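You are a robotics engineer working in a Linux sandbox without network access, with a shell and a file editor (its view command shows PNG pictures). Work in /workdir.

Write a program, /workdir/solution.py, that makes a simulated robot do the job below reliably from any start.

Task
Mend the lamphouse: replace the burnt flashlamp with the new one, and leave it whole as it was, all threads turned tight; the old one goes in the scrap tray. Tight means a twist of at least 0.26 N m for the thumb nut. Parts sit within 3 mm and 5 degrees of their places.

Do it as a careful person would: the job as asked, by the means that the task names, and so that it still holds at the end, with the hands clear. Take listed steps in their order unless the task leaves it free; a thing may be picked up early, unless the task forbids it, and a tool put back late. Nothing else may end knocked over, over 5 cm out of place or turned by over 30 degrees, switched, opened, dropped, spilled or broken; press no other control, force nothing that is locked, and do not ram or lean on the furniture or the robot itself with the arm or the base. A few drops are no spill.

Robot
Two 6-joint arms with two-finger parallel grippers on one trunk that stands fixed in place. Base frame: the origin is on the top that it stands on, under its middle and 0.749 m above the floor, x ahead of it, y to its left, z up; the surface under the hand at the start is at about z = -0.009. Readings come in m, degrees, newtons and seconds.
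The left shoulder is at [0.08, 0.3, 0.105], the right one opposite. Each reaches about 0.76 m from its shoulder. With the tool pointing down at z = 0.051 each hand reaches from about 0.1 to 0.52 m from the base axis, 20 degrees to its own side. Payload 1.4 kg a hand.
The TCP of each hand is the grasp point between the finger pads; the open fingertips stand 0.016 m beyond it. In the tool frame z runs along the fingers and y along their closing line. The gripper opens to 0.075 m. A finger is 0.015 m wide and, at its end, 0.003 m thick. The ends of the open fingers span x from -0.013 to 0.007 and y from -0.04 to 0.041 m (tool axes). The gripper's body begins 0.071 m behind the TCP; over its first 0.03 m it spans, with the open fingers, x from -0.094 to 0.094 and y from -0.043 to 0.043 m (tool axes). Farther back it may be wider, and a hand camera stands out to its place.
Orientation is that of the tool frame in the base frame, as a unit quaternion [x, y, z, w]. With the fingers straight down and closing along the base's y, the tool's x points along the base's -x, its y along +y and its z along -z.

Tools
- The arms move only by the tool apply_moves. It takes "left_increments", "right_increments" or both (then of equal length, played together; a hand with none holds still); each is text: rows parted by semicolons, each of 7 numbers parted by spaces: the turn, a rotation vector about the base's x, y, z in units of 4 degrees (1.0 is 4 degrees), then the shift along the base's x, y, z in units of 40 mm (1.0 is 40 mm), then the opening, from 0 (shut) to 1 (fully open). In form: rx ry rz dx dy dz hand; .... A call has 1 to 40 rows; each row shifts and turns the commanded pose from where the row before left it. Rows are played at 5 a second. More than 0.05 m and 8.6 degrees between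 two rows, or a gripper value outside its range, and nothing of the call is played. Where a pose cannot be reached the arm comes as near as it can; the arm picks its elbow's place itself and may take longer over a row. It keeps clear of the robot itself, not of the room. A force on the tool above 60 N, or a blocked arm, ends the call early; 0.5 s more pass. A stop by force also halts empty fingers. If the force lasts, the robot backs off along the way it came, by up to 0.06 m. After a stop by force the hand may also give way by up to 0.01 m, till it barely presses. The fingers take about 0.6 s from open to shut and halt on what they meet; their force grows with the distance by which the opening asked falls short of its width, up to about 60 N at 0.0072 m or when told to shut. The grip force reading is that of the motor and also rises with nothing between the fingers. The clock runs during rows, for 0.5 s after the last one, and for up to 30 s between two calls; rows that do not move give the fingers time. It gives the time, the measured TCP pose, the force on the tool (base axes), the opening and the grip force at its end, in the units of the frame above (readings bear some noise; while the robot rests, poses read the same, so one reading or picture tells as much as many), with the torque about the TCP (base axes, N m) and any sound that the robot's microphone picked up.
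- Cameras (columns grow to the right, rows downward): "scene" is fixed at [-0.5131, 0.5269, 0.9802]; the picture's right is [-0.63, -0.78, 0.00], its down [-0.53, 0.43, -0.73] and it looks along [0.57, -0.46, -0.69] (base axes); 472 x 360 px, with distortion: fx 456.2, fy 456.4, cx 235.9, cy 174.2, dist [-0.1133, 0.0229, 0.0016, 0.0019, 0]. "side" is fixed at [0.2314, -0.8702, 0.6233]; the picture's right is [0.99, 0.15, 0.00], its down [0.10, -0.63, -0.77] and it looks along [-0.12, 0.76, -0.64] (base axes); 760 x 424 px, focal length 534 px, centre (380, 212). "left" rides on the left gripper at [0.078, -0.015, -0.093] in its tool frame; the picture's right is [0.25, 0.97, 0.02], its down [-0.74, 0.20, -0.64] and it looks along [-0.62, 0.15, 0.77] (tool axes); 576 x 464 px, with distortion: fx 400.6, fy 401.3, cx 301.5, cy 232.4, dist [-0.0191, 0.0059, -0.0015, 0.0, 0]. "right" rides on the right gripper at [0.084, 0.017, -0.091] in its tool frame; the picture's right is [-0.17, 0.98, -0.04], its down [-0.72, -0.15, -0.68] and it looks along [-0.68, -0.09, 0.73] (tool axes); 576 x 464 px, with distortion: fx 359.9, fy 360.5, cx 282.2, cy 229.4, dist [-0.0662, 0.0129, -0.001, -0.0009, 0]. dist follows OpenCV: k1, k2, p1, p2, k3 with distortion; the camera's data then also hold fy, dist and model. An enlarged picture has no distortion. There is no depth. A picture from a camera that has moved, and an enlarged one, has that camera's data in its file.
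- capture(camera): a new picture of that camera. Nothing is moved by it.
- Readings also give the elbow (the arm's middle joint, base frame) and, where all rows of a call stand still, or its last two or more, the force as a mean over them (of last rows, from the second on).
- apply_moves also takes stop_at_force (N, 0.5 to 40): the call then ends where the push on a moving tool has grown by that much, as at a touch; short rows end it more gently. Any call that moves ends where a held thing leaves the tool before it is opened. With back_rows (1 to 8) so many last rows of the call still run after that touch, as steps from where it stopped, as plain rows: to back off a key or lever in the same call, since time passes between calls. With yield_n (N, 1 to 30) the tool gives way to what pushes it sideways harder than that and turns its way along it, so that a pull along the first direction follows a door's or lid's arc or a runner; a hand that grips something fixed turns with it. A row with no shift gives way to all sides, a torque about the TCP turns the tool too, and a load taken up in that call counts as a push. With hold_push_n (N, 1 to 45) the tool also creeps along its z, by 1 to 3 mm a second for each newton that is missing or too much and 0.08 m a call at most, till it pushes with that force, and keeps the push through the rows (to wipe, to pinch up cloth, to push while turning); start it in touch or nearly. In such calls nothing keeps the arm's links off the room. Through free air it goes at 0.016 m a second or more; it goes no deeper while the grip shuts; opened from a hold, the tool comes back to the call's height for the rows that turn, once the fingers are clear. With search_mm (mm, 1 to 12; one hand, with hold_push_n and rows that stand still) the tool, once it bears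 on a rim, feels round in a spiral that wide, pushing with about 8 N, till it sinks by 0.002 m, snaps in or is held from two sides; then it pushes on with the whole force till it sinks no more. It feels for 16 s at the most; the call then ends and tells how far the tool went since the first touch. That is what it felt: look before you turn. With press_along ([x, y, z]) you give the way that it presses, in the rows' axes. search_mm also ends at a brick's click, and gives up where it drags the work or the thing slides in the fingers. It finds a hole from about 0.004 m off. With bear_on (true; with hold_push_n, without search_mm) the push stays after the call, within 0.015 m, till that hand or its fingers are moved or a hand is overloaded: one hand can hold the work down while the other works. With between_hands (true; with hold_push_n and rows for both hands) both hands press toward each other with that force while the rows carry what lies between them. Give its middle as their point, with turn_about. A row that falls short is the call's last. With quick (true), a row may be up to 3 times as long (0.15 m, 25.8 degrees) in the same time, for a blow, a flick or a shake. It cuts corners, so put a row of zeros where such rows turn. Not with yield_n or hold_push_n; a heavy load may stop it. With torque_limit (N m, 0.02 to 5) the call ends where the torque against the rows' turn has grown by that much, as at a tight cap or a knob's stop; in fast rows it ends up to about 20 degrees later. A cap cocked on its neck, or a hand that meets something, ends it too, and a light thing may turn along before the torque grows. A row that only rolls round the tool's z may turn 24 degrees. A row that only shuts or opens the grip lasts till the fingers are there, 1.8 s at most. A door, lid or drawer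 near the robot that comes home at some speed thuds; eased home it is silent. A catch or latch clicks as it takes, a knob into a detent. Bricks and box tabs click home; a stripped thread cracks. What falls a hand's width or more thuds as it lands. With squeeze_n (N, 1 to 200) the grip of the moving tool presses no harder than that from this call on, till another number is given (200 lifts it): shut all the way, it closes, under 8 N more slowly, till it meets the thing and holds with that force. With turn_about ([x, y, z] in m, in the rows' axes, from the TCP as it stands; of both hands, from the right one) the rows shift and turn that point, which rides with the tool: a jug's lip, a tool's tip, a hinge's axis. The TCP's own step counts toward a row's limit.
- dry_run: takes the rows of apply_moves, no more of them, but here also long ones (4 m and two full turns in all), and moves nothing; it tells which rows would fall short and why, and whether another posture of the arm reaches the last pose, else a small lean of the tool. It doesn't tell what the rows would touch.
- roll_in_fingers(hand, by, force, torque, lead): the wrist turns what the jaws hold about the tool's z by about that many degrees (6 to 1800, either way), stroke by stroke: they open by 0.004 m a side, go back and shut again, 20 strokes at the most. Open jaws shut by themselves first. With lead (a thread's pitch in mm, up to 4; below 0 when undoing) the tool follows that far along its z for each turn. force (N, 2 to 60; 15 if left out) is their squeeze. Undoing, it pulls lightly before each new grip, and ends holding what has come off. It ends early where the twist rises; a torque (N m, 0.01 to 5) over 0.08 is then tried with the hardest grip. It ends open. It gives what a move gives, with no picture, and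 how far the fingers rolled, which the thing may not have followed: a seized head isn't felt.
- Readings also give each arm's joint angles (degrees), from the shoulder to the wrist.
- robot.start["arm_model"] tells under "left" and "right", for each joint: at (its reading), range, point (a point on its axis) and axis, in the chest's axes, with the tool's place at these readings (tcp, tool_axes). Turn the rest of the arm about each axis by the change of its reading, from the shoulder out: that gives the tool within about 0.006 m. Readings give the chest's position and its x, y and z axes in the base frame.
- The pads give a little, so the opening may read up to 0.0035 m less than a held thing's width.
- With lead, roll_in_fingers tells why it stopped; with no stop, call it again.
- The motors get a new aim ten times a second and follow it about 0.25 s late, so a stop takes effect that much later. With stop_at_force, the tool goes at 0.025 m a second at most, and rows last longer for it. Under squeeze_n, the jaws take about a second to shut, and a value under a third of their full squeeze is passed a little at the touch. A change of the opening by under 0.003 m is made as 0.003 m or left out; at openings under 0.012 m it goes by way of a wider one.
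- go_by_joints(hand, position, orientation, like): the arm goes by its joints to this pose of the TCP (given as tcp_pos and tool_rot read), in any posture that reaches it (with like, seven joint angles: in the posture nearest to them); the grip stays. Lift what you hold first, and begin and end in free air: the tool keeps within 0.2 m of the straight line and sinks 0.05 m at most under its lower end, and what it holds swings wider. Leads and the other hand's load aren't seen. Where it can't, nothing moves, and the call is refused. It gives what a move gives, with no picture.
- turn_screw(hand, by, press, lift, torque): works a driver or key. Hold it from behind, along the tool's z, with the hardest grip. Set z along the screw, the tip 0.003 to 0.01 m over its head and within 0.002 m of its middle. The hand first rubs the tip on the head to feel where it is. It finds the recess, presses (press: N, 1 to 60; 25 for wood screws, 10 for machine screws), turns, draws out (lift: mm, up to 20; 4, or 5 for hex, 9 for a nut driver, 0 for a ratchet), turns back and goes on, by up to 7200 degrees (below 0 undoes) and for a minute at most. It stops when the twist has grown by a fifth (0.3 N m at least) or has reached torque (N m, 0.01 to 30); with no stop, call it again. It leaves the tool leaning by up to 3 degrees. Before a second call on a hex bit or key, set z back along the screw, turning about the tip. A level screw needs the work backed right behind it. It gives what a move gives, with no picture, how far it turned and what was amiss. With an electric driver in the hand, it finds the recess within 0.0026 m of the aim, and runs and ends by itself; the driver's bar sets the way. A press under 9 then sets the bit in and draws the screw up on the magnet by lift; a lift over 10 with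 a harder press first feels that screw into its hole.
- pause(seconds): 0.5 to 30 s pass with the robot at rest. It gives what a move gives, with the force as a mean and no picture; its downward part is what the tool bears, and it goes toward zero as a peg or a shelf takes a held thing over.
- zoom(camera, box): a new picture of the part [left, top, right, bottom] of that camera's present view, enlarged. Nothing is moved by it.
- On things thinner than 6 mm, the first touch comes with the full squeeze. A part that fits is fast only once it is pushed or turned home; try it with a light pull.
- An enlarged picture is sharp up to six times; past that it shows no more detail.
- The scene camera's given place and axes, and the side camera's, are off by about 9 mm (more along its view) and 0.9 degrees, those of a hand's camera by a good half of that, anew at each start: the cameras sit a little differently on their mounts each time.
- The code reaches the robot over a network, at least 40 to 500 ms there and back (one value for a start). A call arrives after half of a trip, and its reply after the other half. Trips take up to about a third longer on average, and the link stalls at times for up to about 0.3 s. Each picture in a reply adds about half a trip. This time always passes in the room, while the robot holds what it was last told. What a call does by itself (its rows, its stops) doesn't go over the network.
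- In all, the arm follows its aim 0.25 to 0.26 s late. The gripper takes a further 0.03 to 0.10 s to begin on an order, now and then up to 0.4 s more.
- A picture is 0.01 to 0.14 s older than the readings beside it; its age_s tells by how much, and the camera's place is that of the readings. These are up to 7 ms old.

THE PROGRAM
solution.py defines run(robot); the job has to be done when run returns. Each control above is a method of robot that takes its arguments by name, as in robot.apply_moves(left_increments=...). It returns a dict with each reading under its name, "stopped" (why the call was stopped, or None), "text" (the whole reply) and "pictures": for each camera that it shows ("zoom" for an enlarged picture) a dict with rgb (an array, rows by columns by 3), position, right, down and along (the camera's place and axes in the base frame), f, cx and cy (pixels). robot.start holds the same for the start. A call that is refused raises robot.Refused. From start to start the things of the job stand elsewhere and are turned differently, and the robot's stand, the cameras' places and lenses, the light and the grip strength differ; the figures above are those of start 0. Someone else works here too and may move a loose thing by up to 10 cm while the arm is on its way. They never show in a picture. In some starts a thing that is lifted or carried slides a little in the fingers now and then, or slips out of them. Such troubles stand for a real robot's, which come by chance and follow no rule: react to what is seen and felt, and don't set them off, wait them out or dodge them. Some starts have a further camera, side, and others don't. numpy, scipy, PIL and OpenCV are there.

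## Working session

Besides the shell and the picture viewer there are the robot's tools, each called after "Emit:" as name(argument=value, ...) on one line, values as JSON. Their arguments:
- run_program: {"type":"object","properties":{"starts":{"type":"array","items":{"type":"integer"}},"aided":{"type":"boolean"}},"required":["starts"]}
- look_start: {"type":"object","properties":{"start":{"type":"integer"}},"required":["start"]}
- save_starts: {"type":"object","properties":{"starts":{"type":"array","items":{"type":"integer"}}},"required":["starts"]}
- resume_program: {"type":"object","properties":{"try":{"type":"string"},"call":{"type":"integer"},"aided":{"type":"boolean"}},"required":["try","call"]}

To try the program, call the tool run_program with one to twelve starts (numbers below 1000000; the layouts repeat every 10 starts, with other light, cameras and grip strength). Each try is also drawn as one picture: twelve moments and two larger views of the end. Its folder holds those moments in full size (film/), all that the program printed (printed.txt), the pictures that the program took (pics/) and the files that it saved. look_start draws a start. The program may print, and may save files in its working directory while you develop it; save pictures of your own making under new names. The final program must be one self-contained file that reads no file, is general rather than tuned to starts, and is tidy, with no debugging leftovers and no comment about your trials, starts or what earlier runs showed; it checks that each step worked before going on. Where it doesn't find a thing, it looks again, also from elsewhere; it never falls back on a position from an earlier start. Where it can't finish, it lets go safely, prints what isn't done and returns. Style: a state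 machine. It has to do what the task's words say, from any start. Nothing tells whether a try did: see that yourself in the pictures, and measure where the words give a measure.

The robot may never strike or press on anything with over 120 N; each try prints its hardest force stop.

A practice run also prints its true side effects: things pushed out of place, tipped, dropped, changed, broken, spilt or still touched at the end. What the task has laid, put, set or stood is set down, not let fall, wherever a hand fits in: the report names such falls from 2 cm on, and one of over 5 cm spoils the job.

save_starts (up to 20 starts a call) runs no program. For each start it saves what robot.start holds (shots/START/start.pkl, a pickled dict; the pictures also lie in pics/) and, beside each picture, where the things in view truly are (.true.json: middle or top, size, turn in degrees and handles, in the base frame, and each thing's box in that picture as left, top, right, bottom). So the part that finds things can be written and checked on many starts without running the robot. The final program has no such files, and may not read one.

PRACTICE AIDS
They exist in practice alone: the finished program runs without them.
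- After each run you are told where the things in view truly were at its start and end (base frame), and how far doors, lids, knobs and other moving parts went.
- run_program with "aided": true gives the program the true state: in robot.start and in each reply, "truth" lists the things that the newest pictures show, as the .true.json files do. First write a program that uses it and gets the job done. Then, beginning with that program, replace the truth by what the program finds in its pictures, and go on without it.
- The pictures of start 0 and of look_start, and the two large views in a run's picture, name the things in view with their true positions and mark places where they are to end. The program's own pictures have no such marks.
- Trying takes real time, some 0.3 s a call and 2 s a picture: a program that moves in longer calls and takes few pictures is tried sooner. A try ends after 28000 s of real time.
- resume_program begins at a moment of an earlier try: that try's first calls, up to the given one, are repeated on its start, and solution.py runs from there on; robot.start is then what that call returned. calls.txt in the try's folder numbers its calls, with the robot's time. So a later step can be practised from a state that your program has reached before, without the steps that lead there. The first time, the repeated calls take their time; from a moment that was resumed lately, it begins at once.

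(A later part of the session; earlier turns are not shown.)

```bash
cd /workdir; cat src/80_hands.py
```

```text
# ----------------------------------------------------------------------------- taking and placing parts

LAST_RESORT = 30
IN_SEAT = spread((0.7, 0.5, 0.2), (0.2, 0.2, 0.5))


class Hands:
    """Chooses grips, and takes parts from one place to another. It shuns the postures of earlier mishaps."""

    def __init__(self, room, eyes):
        self.room, self.eyes, self.belief = room, eyes, room.belief
        self.plots = {}
        self.mishaps = []
        self.balked = False

    def use(self, arm):
        self.room.make_way(arm)
        self.eyes.acquaint(arm)

    # Choosing

    def holds(self, part, leans=(0, -8, 8, -16, 16, -24, 24, -32, 32)):
        """Costs and poses in the tool's frame at which a part can be held, best with one end in the camera's view."""
        floor = self.belief.pose()[2, 3] + (0.003 if part.parent is self.room.tray else 0) - part.pose()[2, 3]
        end = part.solid.bounds()[1][0] * part.scale()
        ahead = 0.5 * max(end - 0.048, 0)
        along, lean = combinations([ahead, -0.6 * end, 0.6 * end] if ahead else [0], np.array(leans) * DEG)
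        tips = max(part.tips * part.scale(), floor + 0.0008) + 0.007 * np.abs(lean)
        tool = raised(pose(np.outer(along, EX)), tips) @ spin(EY, lean) @ spin(EX, np.pi) @ pose(-FINGERTIP * EZ)
        return 2 * np.abs(lean) + 2 * LAST_RESORT * (along != ahead if ahead else lean != 0), inv(tool)

    def likenesses(self, part):
        """Costs and turns that leave a part as it lies. A lamp can be taken from aside too, best out of pockets."""
        rolls = np.array([0, -8, 8, -16, 16] if part in (self.room.old_lamp, self.room.new_lamp) else [0]) * DEG
        toll = 3 if part.parent in (self.room.cradle, self.room.body) else LAST_RESORT
        return np.repeat(toll * np.abs(rolls), len(part.turns)), np.vstack(part.turns @ spin(EX, rolls)[:, None])

    def strain(self, arm, part, hold, poses, on, laden=True):
        """How awkward it is to have a part at these poses on something; infinite where it can't be done."""
        tools = poses @ inv(hold)
        cost = np.full(len(tools), np.inf)
        reach = norm((tools[:, :3, 3] - arm.base)[:, :2])
        some = np.flatnonzero(reach < 0.62)
        if len(some):
            q = arm.solve(np.stack([tools[some], raised(tools[some], part.entry + 0.012)]))
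            leeway = arm.leeway(q).min(0)
            some, q, leeway = some[leeway > 1.5 * DEG], q[:, leeway > 1.5 * DEG], leeway[leeway > 1.5 * DEG]
        if len(some):
            skip = [part, self.room.other(arm)] + ([] if on is self.belief else self.room.pile(on))
            load = apply(hold, part.solid.frame(0.03) * part.scale()) if laden else np.zeros((0, 3))
            to_things, to_robot = self.room.clearance(arm, q, part.opening(), load, skip, table=False).min(1)
            clear = np.minimum(to_things, to_robot - 0.016 * (on is self.belief) - 0.005 * len(arm.barred[:2]))
            cost[some] = np.where((to_things > -0.005) & (to_robot > -0.01), ramp(leeway, 8 * DEG, 0), np.inf)
            cost[some] += 4 * ramp(clear, 0.025, -0.002) ** 2 + 6 * ramp(reach[some], 0.28, 0.6) ** 2
            cost[some] -= LAST_RESORT * (clear < -0.002) * clear / MM
            for posture in arm.barred:
                cost[some] += 5 * LAST_RESORT * (norm((q - posture) * JOINT_EFFORT).min(0) < 0.025)
            for which, posture in self.mishaps:
                cost[some] += 1.2 * (which is arm) * ramp(norm((q[0] - posture) * JOINT_EFFORT), 0.16, 0.06)
        return cost

    def place_pose(self, on, base):
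        return self.belief.pose() @ base if on is self.belief else on.spot(base)

    def reversal(self, part, turns, on, bases):
        """For each turn and base, the cost of leaving the lamphouse, its hood or its plate the other way round."""
        one_way = on is self.room.body and part in (on, self.room.hood, self.room.plate)
        return LAST_RESORT * one_way * (np.outer((part.seat @ turns)[..., 0, 0], bases[:, 0, 0]) < 0)

    def plan(self, part, on, bases, costs, least=np.inf):
        """The best arm, turn of the part, hold and one of the bases to bring a part to; None if there is none."""
        best, (tolls, turns) = None, self.likenesses(part)
        costs = costs + self.reversal(part, turns, on, bases)
        for arm in self.room.arms:
            for cost, hold in zip(*self.holds(part)):
                cost = cost + tolls + (0 if arm in self.eyes.acquainted else 0.3)
                if cost.min() < least:
                    cost = cost + self.strain(arm, part, hold, part.pose() @ turns, part.parent, laden=False)
                if cost.min() < least:
                    cost = cost[:, None] + costs + self.strain(arm, part, hold, self.place_pose(on, bases), on)
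                if cost.min() < least:
                    turn, base = np.unravel_index(cost.argmin(), cost.shape)
                    least, best = cost.min(), (arm, turns[turn], hold, bases[base])
        return best

    def parking(self, part):
        """Poses on the bare table where a part has room, and their costs."""
        free = ndimage.binary_closing(self.eyes.bare, iterations=2)
        points = apply(self.belief.pose(), CHART[free] + 0.004 * EZ)
        apart = [thing.distance(points) - 0.012 * (thing is self.room.stand)
                 for thing in self.room.known([part]) if thing.parent is self.belief]
        apart += [other.solid.distance(apply(inv(self.belief.pose() @ base), points) / other.scale())
                  for other, base in self.plots.items() if other is not part and other.parent is self.room.body]
        free[free] = np.min(apart, 0) > 0.011
        space = ndimage.distance_transform_edt(free) * CELL
        high = part.solid.bounds()[1] * part.scale()
        cells = np.argwhere(space > high[1])
        if not len(cells):
            raise Trouble(f"the table has no room for the {part.name}")
        cells, yaws = self.belief.random.choice(cells, 30000), self.belief.random.uniform(0, TURN, 30000)
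        spine = np.linspace(-1, 1, 15)[:, None, None] * (high[0] - 0.7 * high[1]) * rot(np.outer(yaws, EZ))[:, :2, 0]
        spare = ndimage.map_coordinates(space, (cells + spine / CELL).T, order=1).min(1) - high[1]
        some = np.flatnonzero(spare > 0)[:400]
        if not len(some):
            raise Trouble(f"the table has no room for the {part.name}")
        bases = flat(CHART[tuple(cells[some].T)] + part.lift(), yaws[some])
        return bases, 2 * norm((bases - part.pose())[:, :2, 3]) + 0.8 * ramp(spare[some], 0.02, 0)

    def book(self, part):
        """Keeps a place on the table free for a part."""
        plan = self.plan(part, self.belief, *self.parking(part), LAST_RESORT)
        if plan:
            self.plots[part] = plan[3]

    # Moving

    def approach(self, arm, target, thing):
        """Takes the hand high over a pose at a thing, and makes sure that the thing is still there."""
        T = target()
        top = max([each.rim()[:, 2].max() for each in self.room.pile(thing)]) if thing else -np.inf
        height = max(top + FINGERTIP + 0.02 - T[2, 3], 0.035)
        low, over = arm.upward(T, height)[[0, -1]]
        try:
            self.room.go(arm, over)
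        except Trouble:
            arm.barred.append(low)
            raise
        self.check_hold(arm)
        seen = not thing or self.eyes.look(arm, thing) or self.eyes.look(arm, thing, thing.rim())
        if not seen:
            self.refind(arm, thing)
        if norm((target() - T)[:2, 3]) > 0.015 or (np.abs(offset(T, target())[3:]) / DEG > (20, 20, 8)).any():
            raise Trouble("the aim has moved")
        if not seen:
            self.room.make_way(arm)
            self.room.go(arm, over)

    def refind(self, arm, thing):
        if not self.eyes.inspect(arm, thing):
            lowest = thing.lowest()
            self.eyes.find(thing if lowest is not thing and self.eyes.inspect(arm, lowest) else lowest)

    @staticmethod
    def holding(arm, part):
        return (-0.021 if part.tilt else -0.0045) < arm.gap - part.width * part.scale() < 0.004

    def check_hold(self, arm):
        if arm.held and not self.holding(arm, arm.held):
            raise Trouble(f"the {arm.held.name} has slipped")

    def seek(self, arm):
        """Finds a part that has left the fingers: where it came from or was to go, or else on the table."""
        part, lost = arm.held, arm.held.pose()
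        fallen = flat(lost[:3, 3] * (1, 1, 0) + part.lift(), bearing(lost[:, 0]))
        arm.held = None
        self.back_off(arm)
        for on, base in part.haunts[::-1] + [(self.belief, fallen)]:
            part.put(on, base, spread((4, 4, 2), (1, 2, 4)))
            if norm((part.pose() - lost)[:2, 3]) < 0.04 and self.eyes.study(arm, part):
                return
        self.eyes.find(part)

    def straddle(self, arm, part, target):
        """Brings the open fingers to both sides of a part."""
        arm.grip(part.opening() + 0.012)
        self.approach(arm, target, part)
        above = (part.solid.bounds()[1][2] - part.tips) * part.scale() + 0.004
        arm.asked = part.opening()
        arm.move(raised(target(), above))
        self.eyes.look(arm, part)
        arm.settle(raised(target(), above), within=2 * MM, tries=2)
        arm.steer(raised(target(), 0.004))
        self.eyes.look(arm, part)
        arm.settle(target(), within=0.6 * MM, tries=4)

    def clasp(self, arm, part):
        arm.grip(0, squeeze_n=part.squeeze)
        if not self.holding(arm, part):
            raise Trouble(f"the fingers didn't close on the {part.name}")

    def adopt(self, arm, part, turn, hold):
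        """Believes from now on that a part, turned into its like, goes with the hand."""
        slid = offset(hold, inv(arm.pose()) @ part.pose() @ turn) * (1, 0, 1, 0, 1, 0)
        part.haunts, part.seat = [(part.parent, part.base)], part.seat @ spun_like(pose(), EZ, turn)
        part.put(arm, hold @ nudge(slid), spread((1.5, 0.5, 1.5 * part.sway), (1.5, 2 * part.sway, 0.7)))
        arm.held = part

    def draw_up(self, arm, height, force):
        """Pulls straight up, with that force at most. Tells whether the hand rose."""
        start = arm.pose()
        for _ in range(25):
            risen, spare = arm.pose()[2, 3] - start[2, 3], force + arm.push()
            if risen > height:
                return True
            if spare < 1:
                break
            arm.steer(raised(start, risen + min(0.0015 * spare, 0.008)), free=False)
        arm.play([arm.q + arm.sag] * 2)
        return False

    def pick(self, arm, part, turn, hold):
        self.straddle(arm, part, lambda: part.pose() @ turn @ inv(hold))
        self.clasp(arm, part)
        guided = 0 if part.parent is self.belief and self.room.elbow_room(part) > 0.008 else part.entry
        self.adopt(arm, part, turn, hold)
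        free = arm.pose()[2, 3] + guided + 0.004
        for force in (12, 15, 18):
            if self.draw_up(arm, free - arm.pose()[2, 3], force):
                break
            self.wriggle(arm, -5)
        else:
            part.put(*part.haunts[0], spread(2, 2))
            self.release(arm, part)
            raise Trouble(f"the {part.name} sticks")
        self.check_hold(arm)
        self.eyes.look(arm)

    @staticmethod
    def wriggle(arm, push, strength=1.0):
        """Presses down with that force, while it nudges the held part to all sides and twists it."""
        angles = np.arange(12) * TURN / 6
        leads = [arm.lead_for((strength * np.cos(angle), strength * np.sin(angle), -push),
                              (0, 0, 0.25 * strength * np.sin(1.5 * angle))) for angle in angles]
        arm.play(arm.q + arm.sag + np.array(leads + 2 * [arm.lead_for(-push * EZ)]))

    @staticmethod
    def touch_down(arm, target):
        """Lowers the hand toward a pose till it bears on something. Tells how far above the pose that is."""
        gliding = max(arm.push(), 1.0)
        for _ in range(20 + int((arm.pose() - target)[2, 3] / 0.003)):
            above = arm.pose()[2, 3] - target[2, 3]
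            if arm.push() > gliding + 3 or above < -0.008:
                break
            arm.steer(raised(target, above - 0.003), free=False)
        return arm.pose()[2, 3] - target[2, 3]

    def lay(self, arm, target):
        """Sets the held part down on something flat. If it bears early twice running, it is the hold that is askew."""
        arm.move(raised(target(), 0.016))
        self.eyes.look(arm)
        arm.steer(raised(target(), 0.01))
        self.balked = self.touch_down(arm, target()) > 0.0075 and not self.balked
        if self.balked:
            raise Trouble(f"the {arm.held.name} came down on something")

    def insert(self, arm, target):
        """Lowers the held part into its guides. Where it is caught, it tries again a little aside."""
        part, body = arm.held, self.room.body
        entry = part.entry * part.scale()
        arm.move(raised(target(), entry + 0.012))
        self.eyes.look(arm, body)
        for attempt in range(14):
            aside = pose(0.5 * MM * np.sqrt(max(attempt - 1, 0)) * rot(2.4 * attempt * EZ)[0])
            arm.steer(raised(aside @ target(), entry + 0.006))
            self.eyes.look(arm, body)
            self.eyes.look(arm, body, self.near_end(arm))
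            for height in (0.004, 0.003, 0.002):
                arm.settle(raised(aside @ target(), entry + height), within=0.4 * MM, tries=2)
            if norm((arm.pose() - aside @ target())[:2, 3]) > 0.006:
                raise Trouble(f"the {part.name} is caught beside its place")
            above = self.touch_down(arm, aside @ target())
            for _ in range(3):
                if above > 0.002:
                    self.wriggle(arm, 2)
                    before, above = above, self.touch_down(arm, raised(arm.pose(), target()[2, 3] - arm.pose()[2, 3]))
                    if above > before - 0.002:
                        break
            self.check_hold(arm)
            part.doubt((1, 0.1, 1.5 * part.sway), (1, 3 * part.sway, 0.3))
            self.eyes.look(arm, body)
            rim = part.rim()
            miss = rim - apply(target() @ inv(arm.pose()), rim)
            if miss[:, 2].max() < 0.0035 and norm(miss[:, :2]).max() < 0.0055:
                return
            arm.move(raised(target(), entry + 0.012), pace=0.005)
        raise Trouble(f"the {part.name} doesn't go into its place")

    @staticmethod
    def near_end(arm):
        """Points around the end of the held part that the camera sees best."""
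        rim = arm.held.rim(0.005)
        ahead = apply(inv(arm.pose()), rim)[:, 0]
        return surroundings(rim[ahead > min(ahead.max(), 0.06) - 0.03])

    def release(self, arm, part, height=0.035):
        """Takes the strain off, opens the fingers and draws them up."""
        arm.play([arm.q + arm.sag + arm.lead_for(-EZ)] * 2)
        width, T = arm.gap, arm.pose()
        arm.play([arm.q + arm.sag] * 3, [width + 0.004, part.opening(), part.opening()])
        arm.held = None
        arm.follow(arm.upward(T, height))

    def let_sink(self, arm, part):
        """Draws the fingers off a part on its edge so that the upper one helps it over, and sees how it ends up."""
        arm.play([arm.q + arm.sag] * 3, arm.gap + 0.008)
        arm.held = None
        arm.move(arm.pose() @ pose((0, -0.03 * arm.pose()[2, 1], -0.035)), pace=0.004)
        self.eyes.find(part)

    def back_off(self, arm):
        """Takes a hand up from wherever a step has left it; an empty one opens first."""
        if not arm.held:
            arm.play([arm.q + arm.sag] * 2, min(arm.gap + 0.015, OPEN))
        if arm.pose()[2, 3] < 0.12:
            path = arm.upward(arm.pose(), min(0.135 - arm.pose()[2, 3], 0.05))
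            if arm.refuses(path):
                self.room.rest(arm)
            else:
                arm.follow(path)

    def place(self, arm, on, base):
        part = arm.held
        part.haunts.append((on, base))

        def target():
            return self.place_pose(on, base) @ part.tipped(part.tilt) @ inv(arm.hold())

        self.approach(arm, target, None if on is self.belief else on)
        if on is self.room.body:
            self.insert(arm, target)
            part.put(on, base, spread(1.5, (1, 1.5, 1.5)))
        else:
            self.lay(arm, target)
            part.put(on, base, spread((4, 4, 0.3 if on is self.belief else 3), (0.2, 0.2, 4)))
        if part.tilt:
            self.let_sink(arm, part)
            return
        self.release(arm, part)
        if not (self.eyes.look(arm, part) or self.eyes.inspect(arm, part)):
            self.refind(arm, part)
            raise Trouble(f"the {part.name} isn't where it was put")

    def deliver(self, arm, on, bases, costs):
        """Puts what a hand holds at one of these places. Tells whether it reaches any."""
        part = arm.held
        costs = costs + self.reversal(part, pose(), on, bases)
        costs = costs + self.strain(arm, part, arm.hold(), self.place_pose(on, bases) @ part.tipped(part.tilt), on)
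        if costs.min() < LAST_RESORT:
            self.place(arm, on, bases[costs.argmin()])
        return costs.min() < LAST_RESORT

    def set_aside(self, arm):
        if not self.deliver(arm, self.belief, *self.parking(arm.held)):
            raise Trouble(f"the {arm.name} reaches no place for the {arm.held.name}")

    def abandon(self, arm):
        """Lowers what a hand holds onto whatever lies below, and lets go."""
        part = arm.held
        self.touch_down(arm, raised(arm.pose(), self.belief.pose()[2, 3] - part.rim()[:, 2].min()))
        part.tilt = 0
        part.put(self.belief, inv(self.belief.pose()) @ part.pose(), spread(4, 4))
        self.release(arm, part)

    def tip_back(self, part):
        """Turns a part that has fallen over toward its foot, at a place from where it can be taken again."""
        def strain(arm, hold, poses, laden=True):
            return self.strain(arm, part, hold, poses, self.belief, laden)

        def hold_at(tilt, yaw, lean):
            tool = spin(EZ, yaw) @ spin(EY, lean) @ downward((FINGERTIP - 0.004) * EZ, 0)
            return inv(pose(part.middle()) @ spin(EX, -tilt) @ tool)

        best, least, (bases, costs) = None, np.inf, self.parking(part)
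        places, turns = self.belief.pose() @ bases, part.turns if part.tilt > 170 * DEG else part.turns[:1]
        ways = [(arm, *heave) for arm in self.room.arms for heave in part.heaves]
        costs += 2 * np.min([strain(arm, hold_at(0, yaw, lean), places) for arm, yaw, lean, swing in ways if swing], 0)
        for arm, yaw, lean, swing in ways:
            hold, tilt = hold_at(part.tilt, yaw, lean), part.tilt - np.clip(part.tilt, -swing, swing)
            taking = strain(arm, hold, part.pose() @ turns, laden=False)
            if np.isfinite(taking.min()):
                whole = taking.min() + 6 * abs(tilt) + costs + strain(arm, hold, places @ part.tipped(tilt))
                if whole.min() < least:
                    least, best = whole.min(), (arm, turns[taking.argmin()], hold, bases[whole.argmin()], tilt)
        if best is None:
            raise Trouble(f"no hand can stand the {part.name} up")
        arm, turn, hold, base, tilt = best
        self.use(arm)
        self.pick(arm, part, turn, hold)
        part.tilt = tilt
        self.place(arm, self.belief, base)

    def stand_up(self, part):
        for _ in range(5):
            if part.tilt:
                self.tip_back(part)
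        if part.tilt:
            raise Trouble(f"the {part.name} doesn't stand up")

    def bring(self, part, on, bases, costs=0):
        """Takes a part to one of these places, by way of the table if no hand reaches both ends."""
        if part.parent in self.room.arms:
            if not part.tilt and self.deliver(part.parent, on, bases, costs):
                return
            self.set_aside(part.parent)
        self.stand_up(part)
        plan = self.plan(part, on, bases, costs, LAST_RESORT)
        if plan is None and on is not self.belief:
            stops, _ = self.parking(part)
            middle = (part.pose() + self.place_pose(on, bases[0]))[:2, 3] / 2
            self.bring(part, self.belief, stops, 12 * norm(stops[:, :2, 3] - middle))
        plan = plan or self.plan(part, on, bases, costs)
        if plan is None:
            raise Trouble(f"no hand can bring the {part.name} there")
        arm, turn, hold, base = plan
        self.use(arm)
        self.pick(arm, part, turn, hold)
        self.place(arm, on, base)

    @staticmethod
    def drag(arm, target):
        """Takes a hand that grips something on the table to a pose, pushing as hard as that proves to need."""
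        force, torque = np.zeros(3), np.zeros(3)
        for T in [*between(arm.pose(), target, 0.003, 1.5 * DEG), target, target, target]:
            stopped = arm.play([arm.trace(T) + arm.sag + arm.lead_for(force, torque)] * 2)
            if stopped:
                raise Trouble(f"the {arm.name} was stopped: {stopped}")
            force = np.clip(force + (T - arm.pose())[:3, 3] * (150, 150, 0), -9, 9)
            torque = np.clip(torque + 4 * rotvec(T @ inv(arm.pose())) * EZ, -0.9, 0.9)

    def shove(self, by):
        """Takes the lamphouse by the block under its hood, and slides it by this offset."""
        body = self.room.body
        motion = body.pose() @ nudge(by) @ inv(body.pose())
        rim, plan = apply(raised(motion, 0.006), body.rim()), self.plan(body, body, nudge(by) @ body.turns, 0)
        if plan is None or min(other.distance(rim).min() for other in self.room.known(self.room.pile(body))) < -0.003:
            raise Trouble("there is no room to slide the lamphouse")
        arm, turn, hold, _ = plan
        self.use(arm)
        self.straddle(arm, body, lambda: body.pose() @ turn @ inv(hold))
        self.clasp(arm, body)
        self.drag(arm, motion @ arm.pose())
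        body.base = motion @ body.base
        body.doubt((4, 4, 0), (0, 0, 2))
        self.release(arm, body, 0.075)
        self.refind(arm, body)
```

```bash
cd /workdir; cat src/85_spanner.py src/90_job.py
```

```text
# ----------------------------------------------------------------------------- turning a nut

# Twists in N m. TIGHT lies well over the 0.26 that are asked for, as the joints' friction blurs the readings.
SNUG = 0.18
TIGHT = 0.42
ANGLES = np.arange(0, 360, 5) * DEG


def best_stroke(costs, enough):
    """The worth, beginning and end of a long and easy stroke, given the cost of each of the ANGLES."""
    strokes = [(0, 0, 0)]
    for most in (1.0, 1.5, 2.2, 3.0, 4.5, 6.5, 9.0):
        for run, in ndimage.find_objects(ndimage.label(np.tile(costs, 2) < most)[0]):
            low, high = run.start * ANGLES[1], (run.stop - 1) * ANGLES[1]
            strokes.append((min(high - low, enough) / (2 + most), low, high))
    return max(strokes, key=lambda stroke: (round(stroke[0], 6), stroke[2] - stroke[1]))


class Spanner:
    """A hand at a nut that sits on its stud. It turns the nut in strokes; angles grow as it is undone.

    A lamphouse that would turn along is held by a helper, or else pressed down with ballast newtons."""

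    def __init__(self, hands, nut, lean=0):
        self.hands, self.room, self.nut = hands, hands.room, nut
        self.hold = hands.holds(nut, [lean])[1][0]
        self.costs = {arm: hands.strain(arm, nut, self.hold, nut.pose() @ spin(EZ, ANGLES), self.room.body)
                      for arm in self.room.arms}
        self.arm = self.low = self.high = self.angle = self.helper = self.stood = None
        self.idle, self.ballast, self.lead = [np.array([0.04, 0.11])], 0, np.zeros(6)

    def alone(self):
        """Gives the work to the hand with the best stroke."""
        strokes = [(*best_stroke(self.costs[arm], 210 * DEG), arm) for arm in self.room.arms]
        _, self.low, self.high, self.arm = max(strokes, key=lambda stroke: stroke[0])
        if self.high - self.low < 24 * DEG:
            raise Trouble(f"no hand can turn the {self.nut.name}")
        return self

    def braced(self, other_nut):
        """Has one hand keep the lamphouse from turning, by the other nut, if there is a stroke beside it."""
        gap, tools, strokes = self.nut.opening() + 0.012, self.tool(ANGLES), []
        helpers = {Spanner(self.hands, other_nut, lean): 0.03 * abs(lean) for lean in (0, -20, 20)}
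        for arm, mate in (self.room.arms, self.room.arms[::-1]):
            mine, radii = arm.bulk(arm.solve(np.stack([tools, raised(tools, 0.04)])), gap)
            for helper, toll in helpers.items():
                for k in np.flatnonzero(np.isfinite(helper.costs[mate]))[::2]:
                    theirs, sizes = mate.bulk(mate.solve(helper.tool(ANGLES[k])), gap)
                    apart = (cdist(mine.reshape(-1, 3), theirs) - sizes).min(1).reshape(mine.shape[:3]) - radii
                    crowding = 9 * ramp(apart.min((0, 2)), 0.06, 0.01) ** 2
                    costs = self.costs[arm] + helper.costs[mate][k] + toll + crowding
                    strokes.append((*best_stroke(costs, 60 * DEG), arm, helper, ANGLES[k]))
        _, self.low, self.high, self.arm, helper, angle = max(strokes, key=lambda stroke: stroke[0], default=[0] * 6)
        if self.high - self.low < 24 * DEG:
            self.ballast = 15
            return self.alone()
        helper.arm = self.room.other(self.arm)
        self.hands.eyes.acquaint(self.arm)
        helper.reach(angle)
        self.helper, self.room.bracing = helper, helper.arm
        return self

    def tool(self, angle):
        return self.nut.pose() @ spin(EZ, angle) @ inv(self.hold)

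    def aims(self, end, step):
        angles = np.linspace(self.angle, end, int(abs(end - self.angle) / step) + 2)
        self.angle = end
        return self.arm.trace(self.tool(angles)) + self.arm.sag

    def height(self):
        """How far the nut stands above the clamp plate."""
        return (inv(self.room.body.pose()) @ self.nut.pose())[2, 3] / self.nut.scale() - NUT_Z

    def count(self, angle):
        """Believes that the nut has followed its thread for this angle."""
        self.nut.base = raised(self.nut.base, np.clip(PITCH * angle / TURN, -self.height(), THREAD - self.height()))
        self.nut.doubt((0, 0, 0.3 * abs(angle) / TURN), 0)

    def reach(self, angle):
        self.hands.use(self.arm)
        self.hands.straddle(self.arm, self.nut, lambda: self.tool(angle))
        self.angle, self.stood = angle, self.room.body.pose()
        self.hands.clasp(self.arm, self.nut)

    def regrip(self, angle):
        """Opens the fingers, turns back to an angle and shuts them again."""
        arm = self.arm
        arm.play([arm.q + arm.sag], self.nut.opening())
        if arm.adrift:
            arm.reaim()
        arm.play(self.aims(angle, 22 * DEG), quick=True)
        if not self.hands.eyes.look(arm, self.nut) and not self.hands.eyes.look(arm, self.nut):
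            raise Trouble(f"the {self.nut.name} isn't seen on its stud")
        arm.settle(self.tool(angle), within=1.2 * MM, tries=2)
        self.hands.clasp(arm, self.nut)

    def wind_up(self, sense):
        """Sees to a grip from which the hand can turn that way, and tells how far it can."""
        start, end = (self.low, self.high)[::sense]
        if self.angle is None:
            self.reach(start)
        elif sense * (end - self.angle) < 4 * DEG or self.arm.adrift or not self.hands.holding(self.arm, self.nut):
            self.regrip(start)
        return abs(end - self.angle)

    def swing(self):
        """How far the lamphouse has turned since the hand came."""
        return offset(self.stood, self.room.body.pose())[5]

    def righting(self):
        """The force with which the hand turns the lamphouse back about the helper."""
        if not self.helper:
            return np.zeros(3)
        across = unit(np.cross((self.nut.pose() - self.helper.nut.pose())[:3, 3], EZ))
        return np.clip(1.2 * self.swing() / DEG, -5, 5) * across

    def turn(self, by, push=0.0, **options):
        """Turns the nut while pressing it down with that force. Tells whether the turn was stopped."""
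        start, aims = self.angle, self.aims(self.angle + by, 21 * DEG)
        leads = self.arm.lead_for(self.righting() - push * EZ, q=aims)
        aims, self.lead = aims + leads, leads[-1]
        stopped = self.arm.play(np.vstack([aims[1:], aims[-1]]), quick=True, **options)
        if stopped:
            middle = (self.low + self.high) / 2
            self.angle = middle + rotvec(self.arm.pose() @ inv(self.tool(middle)))[2]
        self.count(self.angle - start)
        return stopped

    def check_stand(self):
        """Looks whether the lamphouse has stood the twist."""
        seen = any(self.hands.eyes.look(self.arm, thing) for thing in (self.room.plate, self.room.body))
        if not seen or abs(self.swing()) > (8 if self.helper else 2.5) * DEG:
            self.room.slippery = True
            self.room.needs_both |= self.ballast > 0
            raise Trouble(f"the lamphouse doesn't stay put as the {self.nut.name} is turned")

    def loosen(self):
        for step in (6 * DEG, 8 * DEG, 12 * DEG, 14 * DEG):
            self.turn(min(self.wind_up(1), step), self.ballast)
            self.check_stand()

    def undo(self):
        """Turns the nut off its thread, and ends holding it above the stud."""
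        arm, nut, pull = self.arm, self.nut, 7
        for _ in range(int(14 * TURN / (self.high - self.low))):
            self.turn(self.wind_up(1))
            if self.height() > THREAD - 0.0004 and self.hands.holding(arm, nut):
                on_stud, pull = arm.pose(), min(pull + 1.5 * (self.high - self.low) / TURN, 15)
                if self.hands.draw_up(arm, 0.004, pull):
                    nut.base = raised(nut.base, (arm.pose() - on_stud)[2, 3])
                    self.hands.adopt(arm, nut, spin(EZ, self.angle), self.hold)
                    nut.haunts = [(self.room.body, nut.seat)]
                    self.hands.draw_up(arm, nut.entry + 0.002, pull + 3)
                    self.hands.check_hold(arm)
                    return
        raise Trouble(f"the {nut.name} doesn't come off")

    def torques(self):
        """The twist against tightening, as it is read and as the wrist's lag tells it."""
        lag = self.arm.q + self.lead - self.arm.aim
        return np.array([self.arm.twist, (Arm.STIFFNESS * lag * self.arm.axes[:, 2])[5]])

    def twist(self):
        """The twist beyond that of a nut that runs freely."""
        return np.mean(self.torques() - np.median(self.idle, 0))

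    def run_down(self, height):
        """Runs the nut down its thread till it stands that high above the clamp plate, or meets resistance."""
        for _ in range(int(11 * TURN / (self.high - self.low))):
            stroke = self.wind_up(-1)
            by = np.clip((self.height() - height) / PITCH * TURN, 2 * DEG, stroke)
            if self.turn(-by, push=2, torque_limit=0.2) or self.height() < height + 0.0001:
                return

    def draw_to(self, wanted):
        """Turns the nut on in small steps till the twist is as wanted, or nearly so where things slip.

        Tells how far that was, and the twist."""
        twists, turned = [SNUG], 0
        while len(twists) < 150 and (np.array(twists) > 0.28).sum() < 30:
            bearing_down = max(twists[-2:]) > 0.1
            step = min(self.wind_up(-1), (5 if bearing_down else 8) * DEG)
            self.turn(-step, self.ballast * bearing_down)
            twists, turned = twists + [self.twist()], turned + step
            if twists[-1] < 0.14 and not bearing_down:
                self.idle.append(self.torques())
            self.check_stand()
            enough = min(wanted, 0.36) if self.ballast or (np.array(twists) > 0.28).sum() > 12 else wanted
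            confirmed = len(twists) > 2 and twists[-2] > enough - 0.1
            if twists[-1] > (enough if confirmed else wanted + 0.15):
                return turned, twists[-1]
        raise Trouble(f"the {self.nut.name} doesn't get tight")

    def let_go(self):
        """Takes the hands off, and tells how high the nut is seen to stand."""
        eyes = self.hands.eyes
        self.hands.release(self.arm, self.nut)
        self.nut.doubt((0, 0, 0.5), 0)
        seen = eyes.look(self.arm, self.nut)
        if self.helper:
            self.room.rest(self.arm)
            self.room.bracing = None
            self.helper.let_go()
        if not (seen or eyes.inspect(self.arm, self.nut)):
            raise Trouble(f"the {self.nut.name} isn't seen on its stud")
        return self.height()


# ----------------------------------------------------------------------------- the job

class Job:
    """The state machine. A state does one step, checks it and names the next state."""

    TRIES = 5
    STATES = [
        ("find the things", lambda job, room: job.survey()),
        ("loosen the first thumb nut", lambda job, room: job.loosen(room.nuts[0])),
        ("loosen the second thumb nut", lambda job, room: job.loosen(room.nuts[1])),
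        ("take off the second thumb nut", lambda job, room: job.take_off(room.nuts[1])),
        ("take off the first thumb nut", lambda job, room: job.take_off(room.nuts[0])),
        ("lift off the clamp plate", lambda job, room: job.lift_off(room.plate)),
        ("lift off the reflector hood", lambda job, room: job.lift_off(room.hood)),
        ("lay the burnt flashlamp in the scrap tray", lambda job, room: job.scrap()),
        ("fit the new flashlamp", lambda job, room: job.fit(room.new_lamp)),
        ("fit the reflector hood", lambda job, room: job.fit(room.hood)),
        ("fit the clamp plate", lambda job, room: job.fit(room.plate)),
        ("screw on the first thumb nut", lambda job, room: job.screw_on(room.nuts[0])),
        ("screw on the second thumb nut", lambda job, room: job.screw_on(room.nuts[1])),
        ("draw the second thumb nut snug", lambda job, room: job.tighten(room.nuts[1], SNUG)),
        ("tighten the first thumb nut", lambda job, room: job.tighten(room.nuts[0], TIGHT)),
        ("tighten the second thumb nut", lambda job, room: job.tighten(room.nuts[1], TIGHT)),
        ("try both thumb nuts again", lambda job, room: job.try_nuts()),
        ("look the work over", lambda job, room: job.look_over()),
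        ("take the hands away", lambda job, room: job.withdraw()),
    ]

    def __init__(self, robot):
        self.robot, self.room = robot, Room(robot)
        self.eyes = Eyes(self.room)
        self.hands = Hands(self.room, self.eyes)
        self.state, self.failures, self.twists, self.home = 0, 0, {}, None

    def survey(self):
        room = self.room
        for part in (room.old_lamp, room.hood, room.plate):
            part.put(room.body, part.seat, IN_SEAT)
        for nut in room.nuts:
            nut.put(room.body, raised(nut.seat, 0.0004 - THREAD), spread((0.1, 0.1, 0.8), 0.2))
        room.new_lamp.put(room.cradle, pose(CRADLE_Z * EZ), spread((1.5, 0.7, 0.3), (0.2, 0.2, 0.8)))
        self.eyes.survey()
        self.home = room.body.pose()
        for part in (room.plate, room.hood):
            self.hands.book(part)

    def set_straight(self, inward=0.0):
        """Has the lamphouse stand about as it did at first, or by so much nearer to the robot's middle."""
        goal = pose(-inward * np.sign(self.home[1, 3]) * EY) @ self.home
        for _ in range(3):
            astray = offset(self.room.body.pose(), goal) * (1, 1, 0, 0, 0, 1)
            if norm(astray / (spread(22, 10) if self.failures < 3 else spread(38, 22))) < 1:
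                return
            self.hands.shove(astray)
        raise Trouble("the lamphouse doesn't slide to its place")

    def spanner(self, nut):
        """A hand for twisting a nut hard; the other one helps if the lamphouse has proved to slide."""
        if not self.room.slippery:
            return Spanner(self.hands, nut).alone()
        self.set_straight(0.04 * self.room.needs_both)
        first, second = self.room.nuts
        return Spanner(self.hands, nut).braced(second if nut is first else first)

    def loosen(self, nut):
        spanner = self.spanner(nut)
        spanner.loosen()
        spanner.let_go()

    def take_off(self, nut):
        if nut.parent is self.room.body:
            Spanner(self.hands, nut).alone().undo()
        self.lift_off(nut)

    def lift_off(self, part):
        if part.parent is not self.room.belief:
            self.hands.bring(part, self.room.belief, *self.hands.parking(part))

    def scrap(self):
        if self.room.old_lamp.parent is not self.room.tray:
            along, askew, end = combinations([-0.008, 0, 0.008], np.arange(-20, 21, 10) * DEG, [0, np.pi])
            self.hands.bring(self.room.old_lamp, self.room.tray, flat(np.outer(along, EX) + TRAY_Z * EZ, askew + end),
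                             40 * np.abs(along) + np.abs(askew))

    def seated(self, part):
        """Whether a part is believed to lie in its place, which for a nut is anywhere on its thread."""
        if part.parent is not self.room.body:
            return False
        miss = np.abs(offset(self.room.body.spot(part.seat @ part.turns), part.pose())).min(0)
        if part in self.room.nuts:
            return (miss < spread((2, 2, 7.5), (5, 5, 180))).all()
        return (miss < spread(2.9, (180 if part is self.room.new_lamp else 4, 2.3, 3))).all()

    def fit(self, part):
        if not self.seated(part):
            self.hands.bring(part, self.room.body, part.seat @ part.turns)
        if not self.seated(part):
            raise Trouble(f"the {part.name} doesn't sit right")

    def screw_on(self, nut):
        """Leaves a nut a little short of the clamp plate, which one tight nut would tip over the hood's end."""
        self.fit(nut)
        spanner = Spanner(self.hands, nut).alone()
        spanner.run_down(0.0013)
        if spanner.height() > 0.003:
            spanner.undo()
            raise Trouble(f"the {nut.name} doesn't take the thread")
        spanner.let_go()

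    def tighten(self, nut, twist):
        """Tells how far the nut had to be turned."""
        spanner = self.spanner(nut)
        turned, self.twists[nut] = spanner.draw_to(twist)
        if spanner.let_go() > 0.002:
            raise Trouble(f"the {nut.name} doesn't bear on the clamp plate")
        return turned

    def try_nuts(self):
        """Goes from nut to nut till they give no more, since tightening the one can ease the other."""
        for count, nut in enumerate(3 * self.room.nuts):
            if self.tighten(nut, TIGHT) < 28 * DEG and count:
                return
        raise Trouble("the thumb nuts keep giving")

    def look_over(self):
        for part in (self.room.old_lamp, self.room.plate):
            self.hands.refind(self.eyes.nearest_arm(part.pose()[:3, 3]), part)
        self.set_straight()
        for part in (self.room.plate, *self.room.nuts):
            if not self.seated(part):
                raise Trouble(f"the {part.name} doesn't sit right")

    def withdraw(self):
        for arm in self.room.arms:
            self.room.rest(arm)

    def raise_hands(self):
        """Takes the hands up. After a second failure, it has them set aside what they hold."""
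        self.room.bracing = None
        for arm in self.room.arms:
            if arm.held and not self.hands.holding(arm, arm.held):
                self.hands.seek(arm)
            else:
                self.hands.back_off(arm)
            if arm.held and self.failures > 1:
                self.hands.set_aside(arm)

    def empty_hands(self):
        for arm in self.room.arms:
            if arm.held:
                self.hands.abandon(arm)

    def recover(self):
        """Gets the hands clear, and finds again what has got lost."""
        self.raise_hands()
        for thing in self.room.things:
            if thing.parent is None and thing.mark:
                self.eyes.find(thing)

    def attempt(self, name, action):
        """Tells whether an action went well."""
        try:
            action()
            return True
        except (Trouble, self.robot.Refused) as trouble:
            print(f"While trying to {name}: {trouble}.")
            self.hands.mishaps.append((self.room.working, self.room.working.q))
            return False

    def step(self):
        name, action = self.STATES[self.state]
        ready = not self.failures or self.attempt("get ready again", self.recover)
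        if ready and self.attempt(name, lambda: action(self, self.room)):
            self.state, self.failures = self.state + 1, 0
            for arm in self.room.arms:
                arm.barred.clear()
        else:
            self.failures += 1

    def give_up(self):
        for action in (self.raise_hands, self.empty_hands, self.withdraw):
            any(self.attempt("let go safely", action) for _ in range(2))
        print("Not done: " + "; ".join(name for name, _ in self.STATES[self.state:-1]) + ".")

    def run(self):
        while self.state < len(self.STATES) and self.failures < self.TRIES:
            self.step()
        if self.failures:
            self.give_up()
        else:
            print("The lamphouse is mended. The thumb nuts took {:.2f} and {:.2f} N m.".format(*self.twists.values()))


def run(robot):
    Job(robot).run()
```

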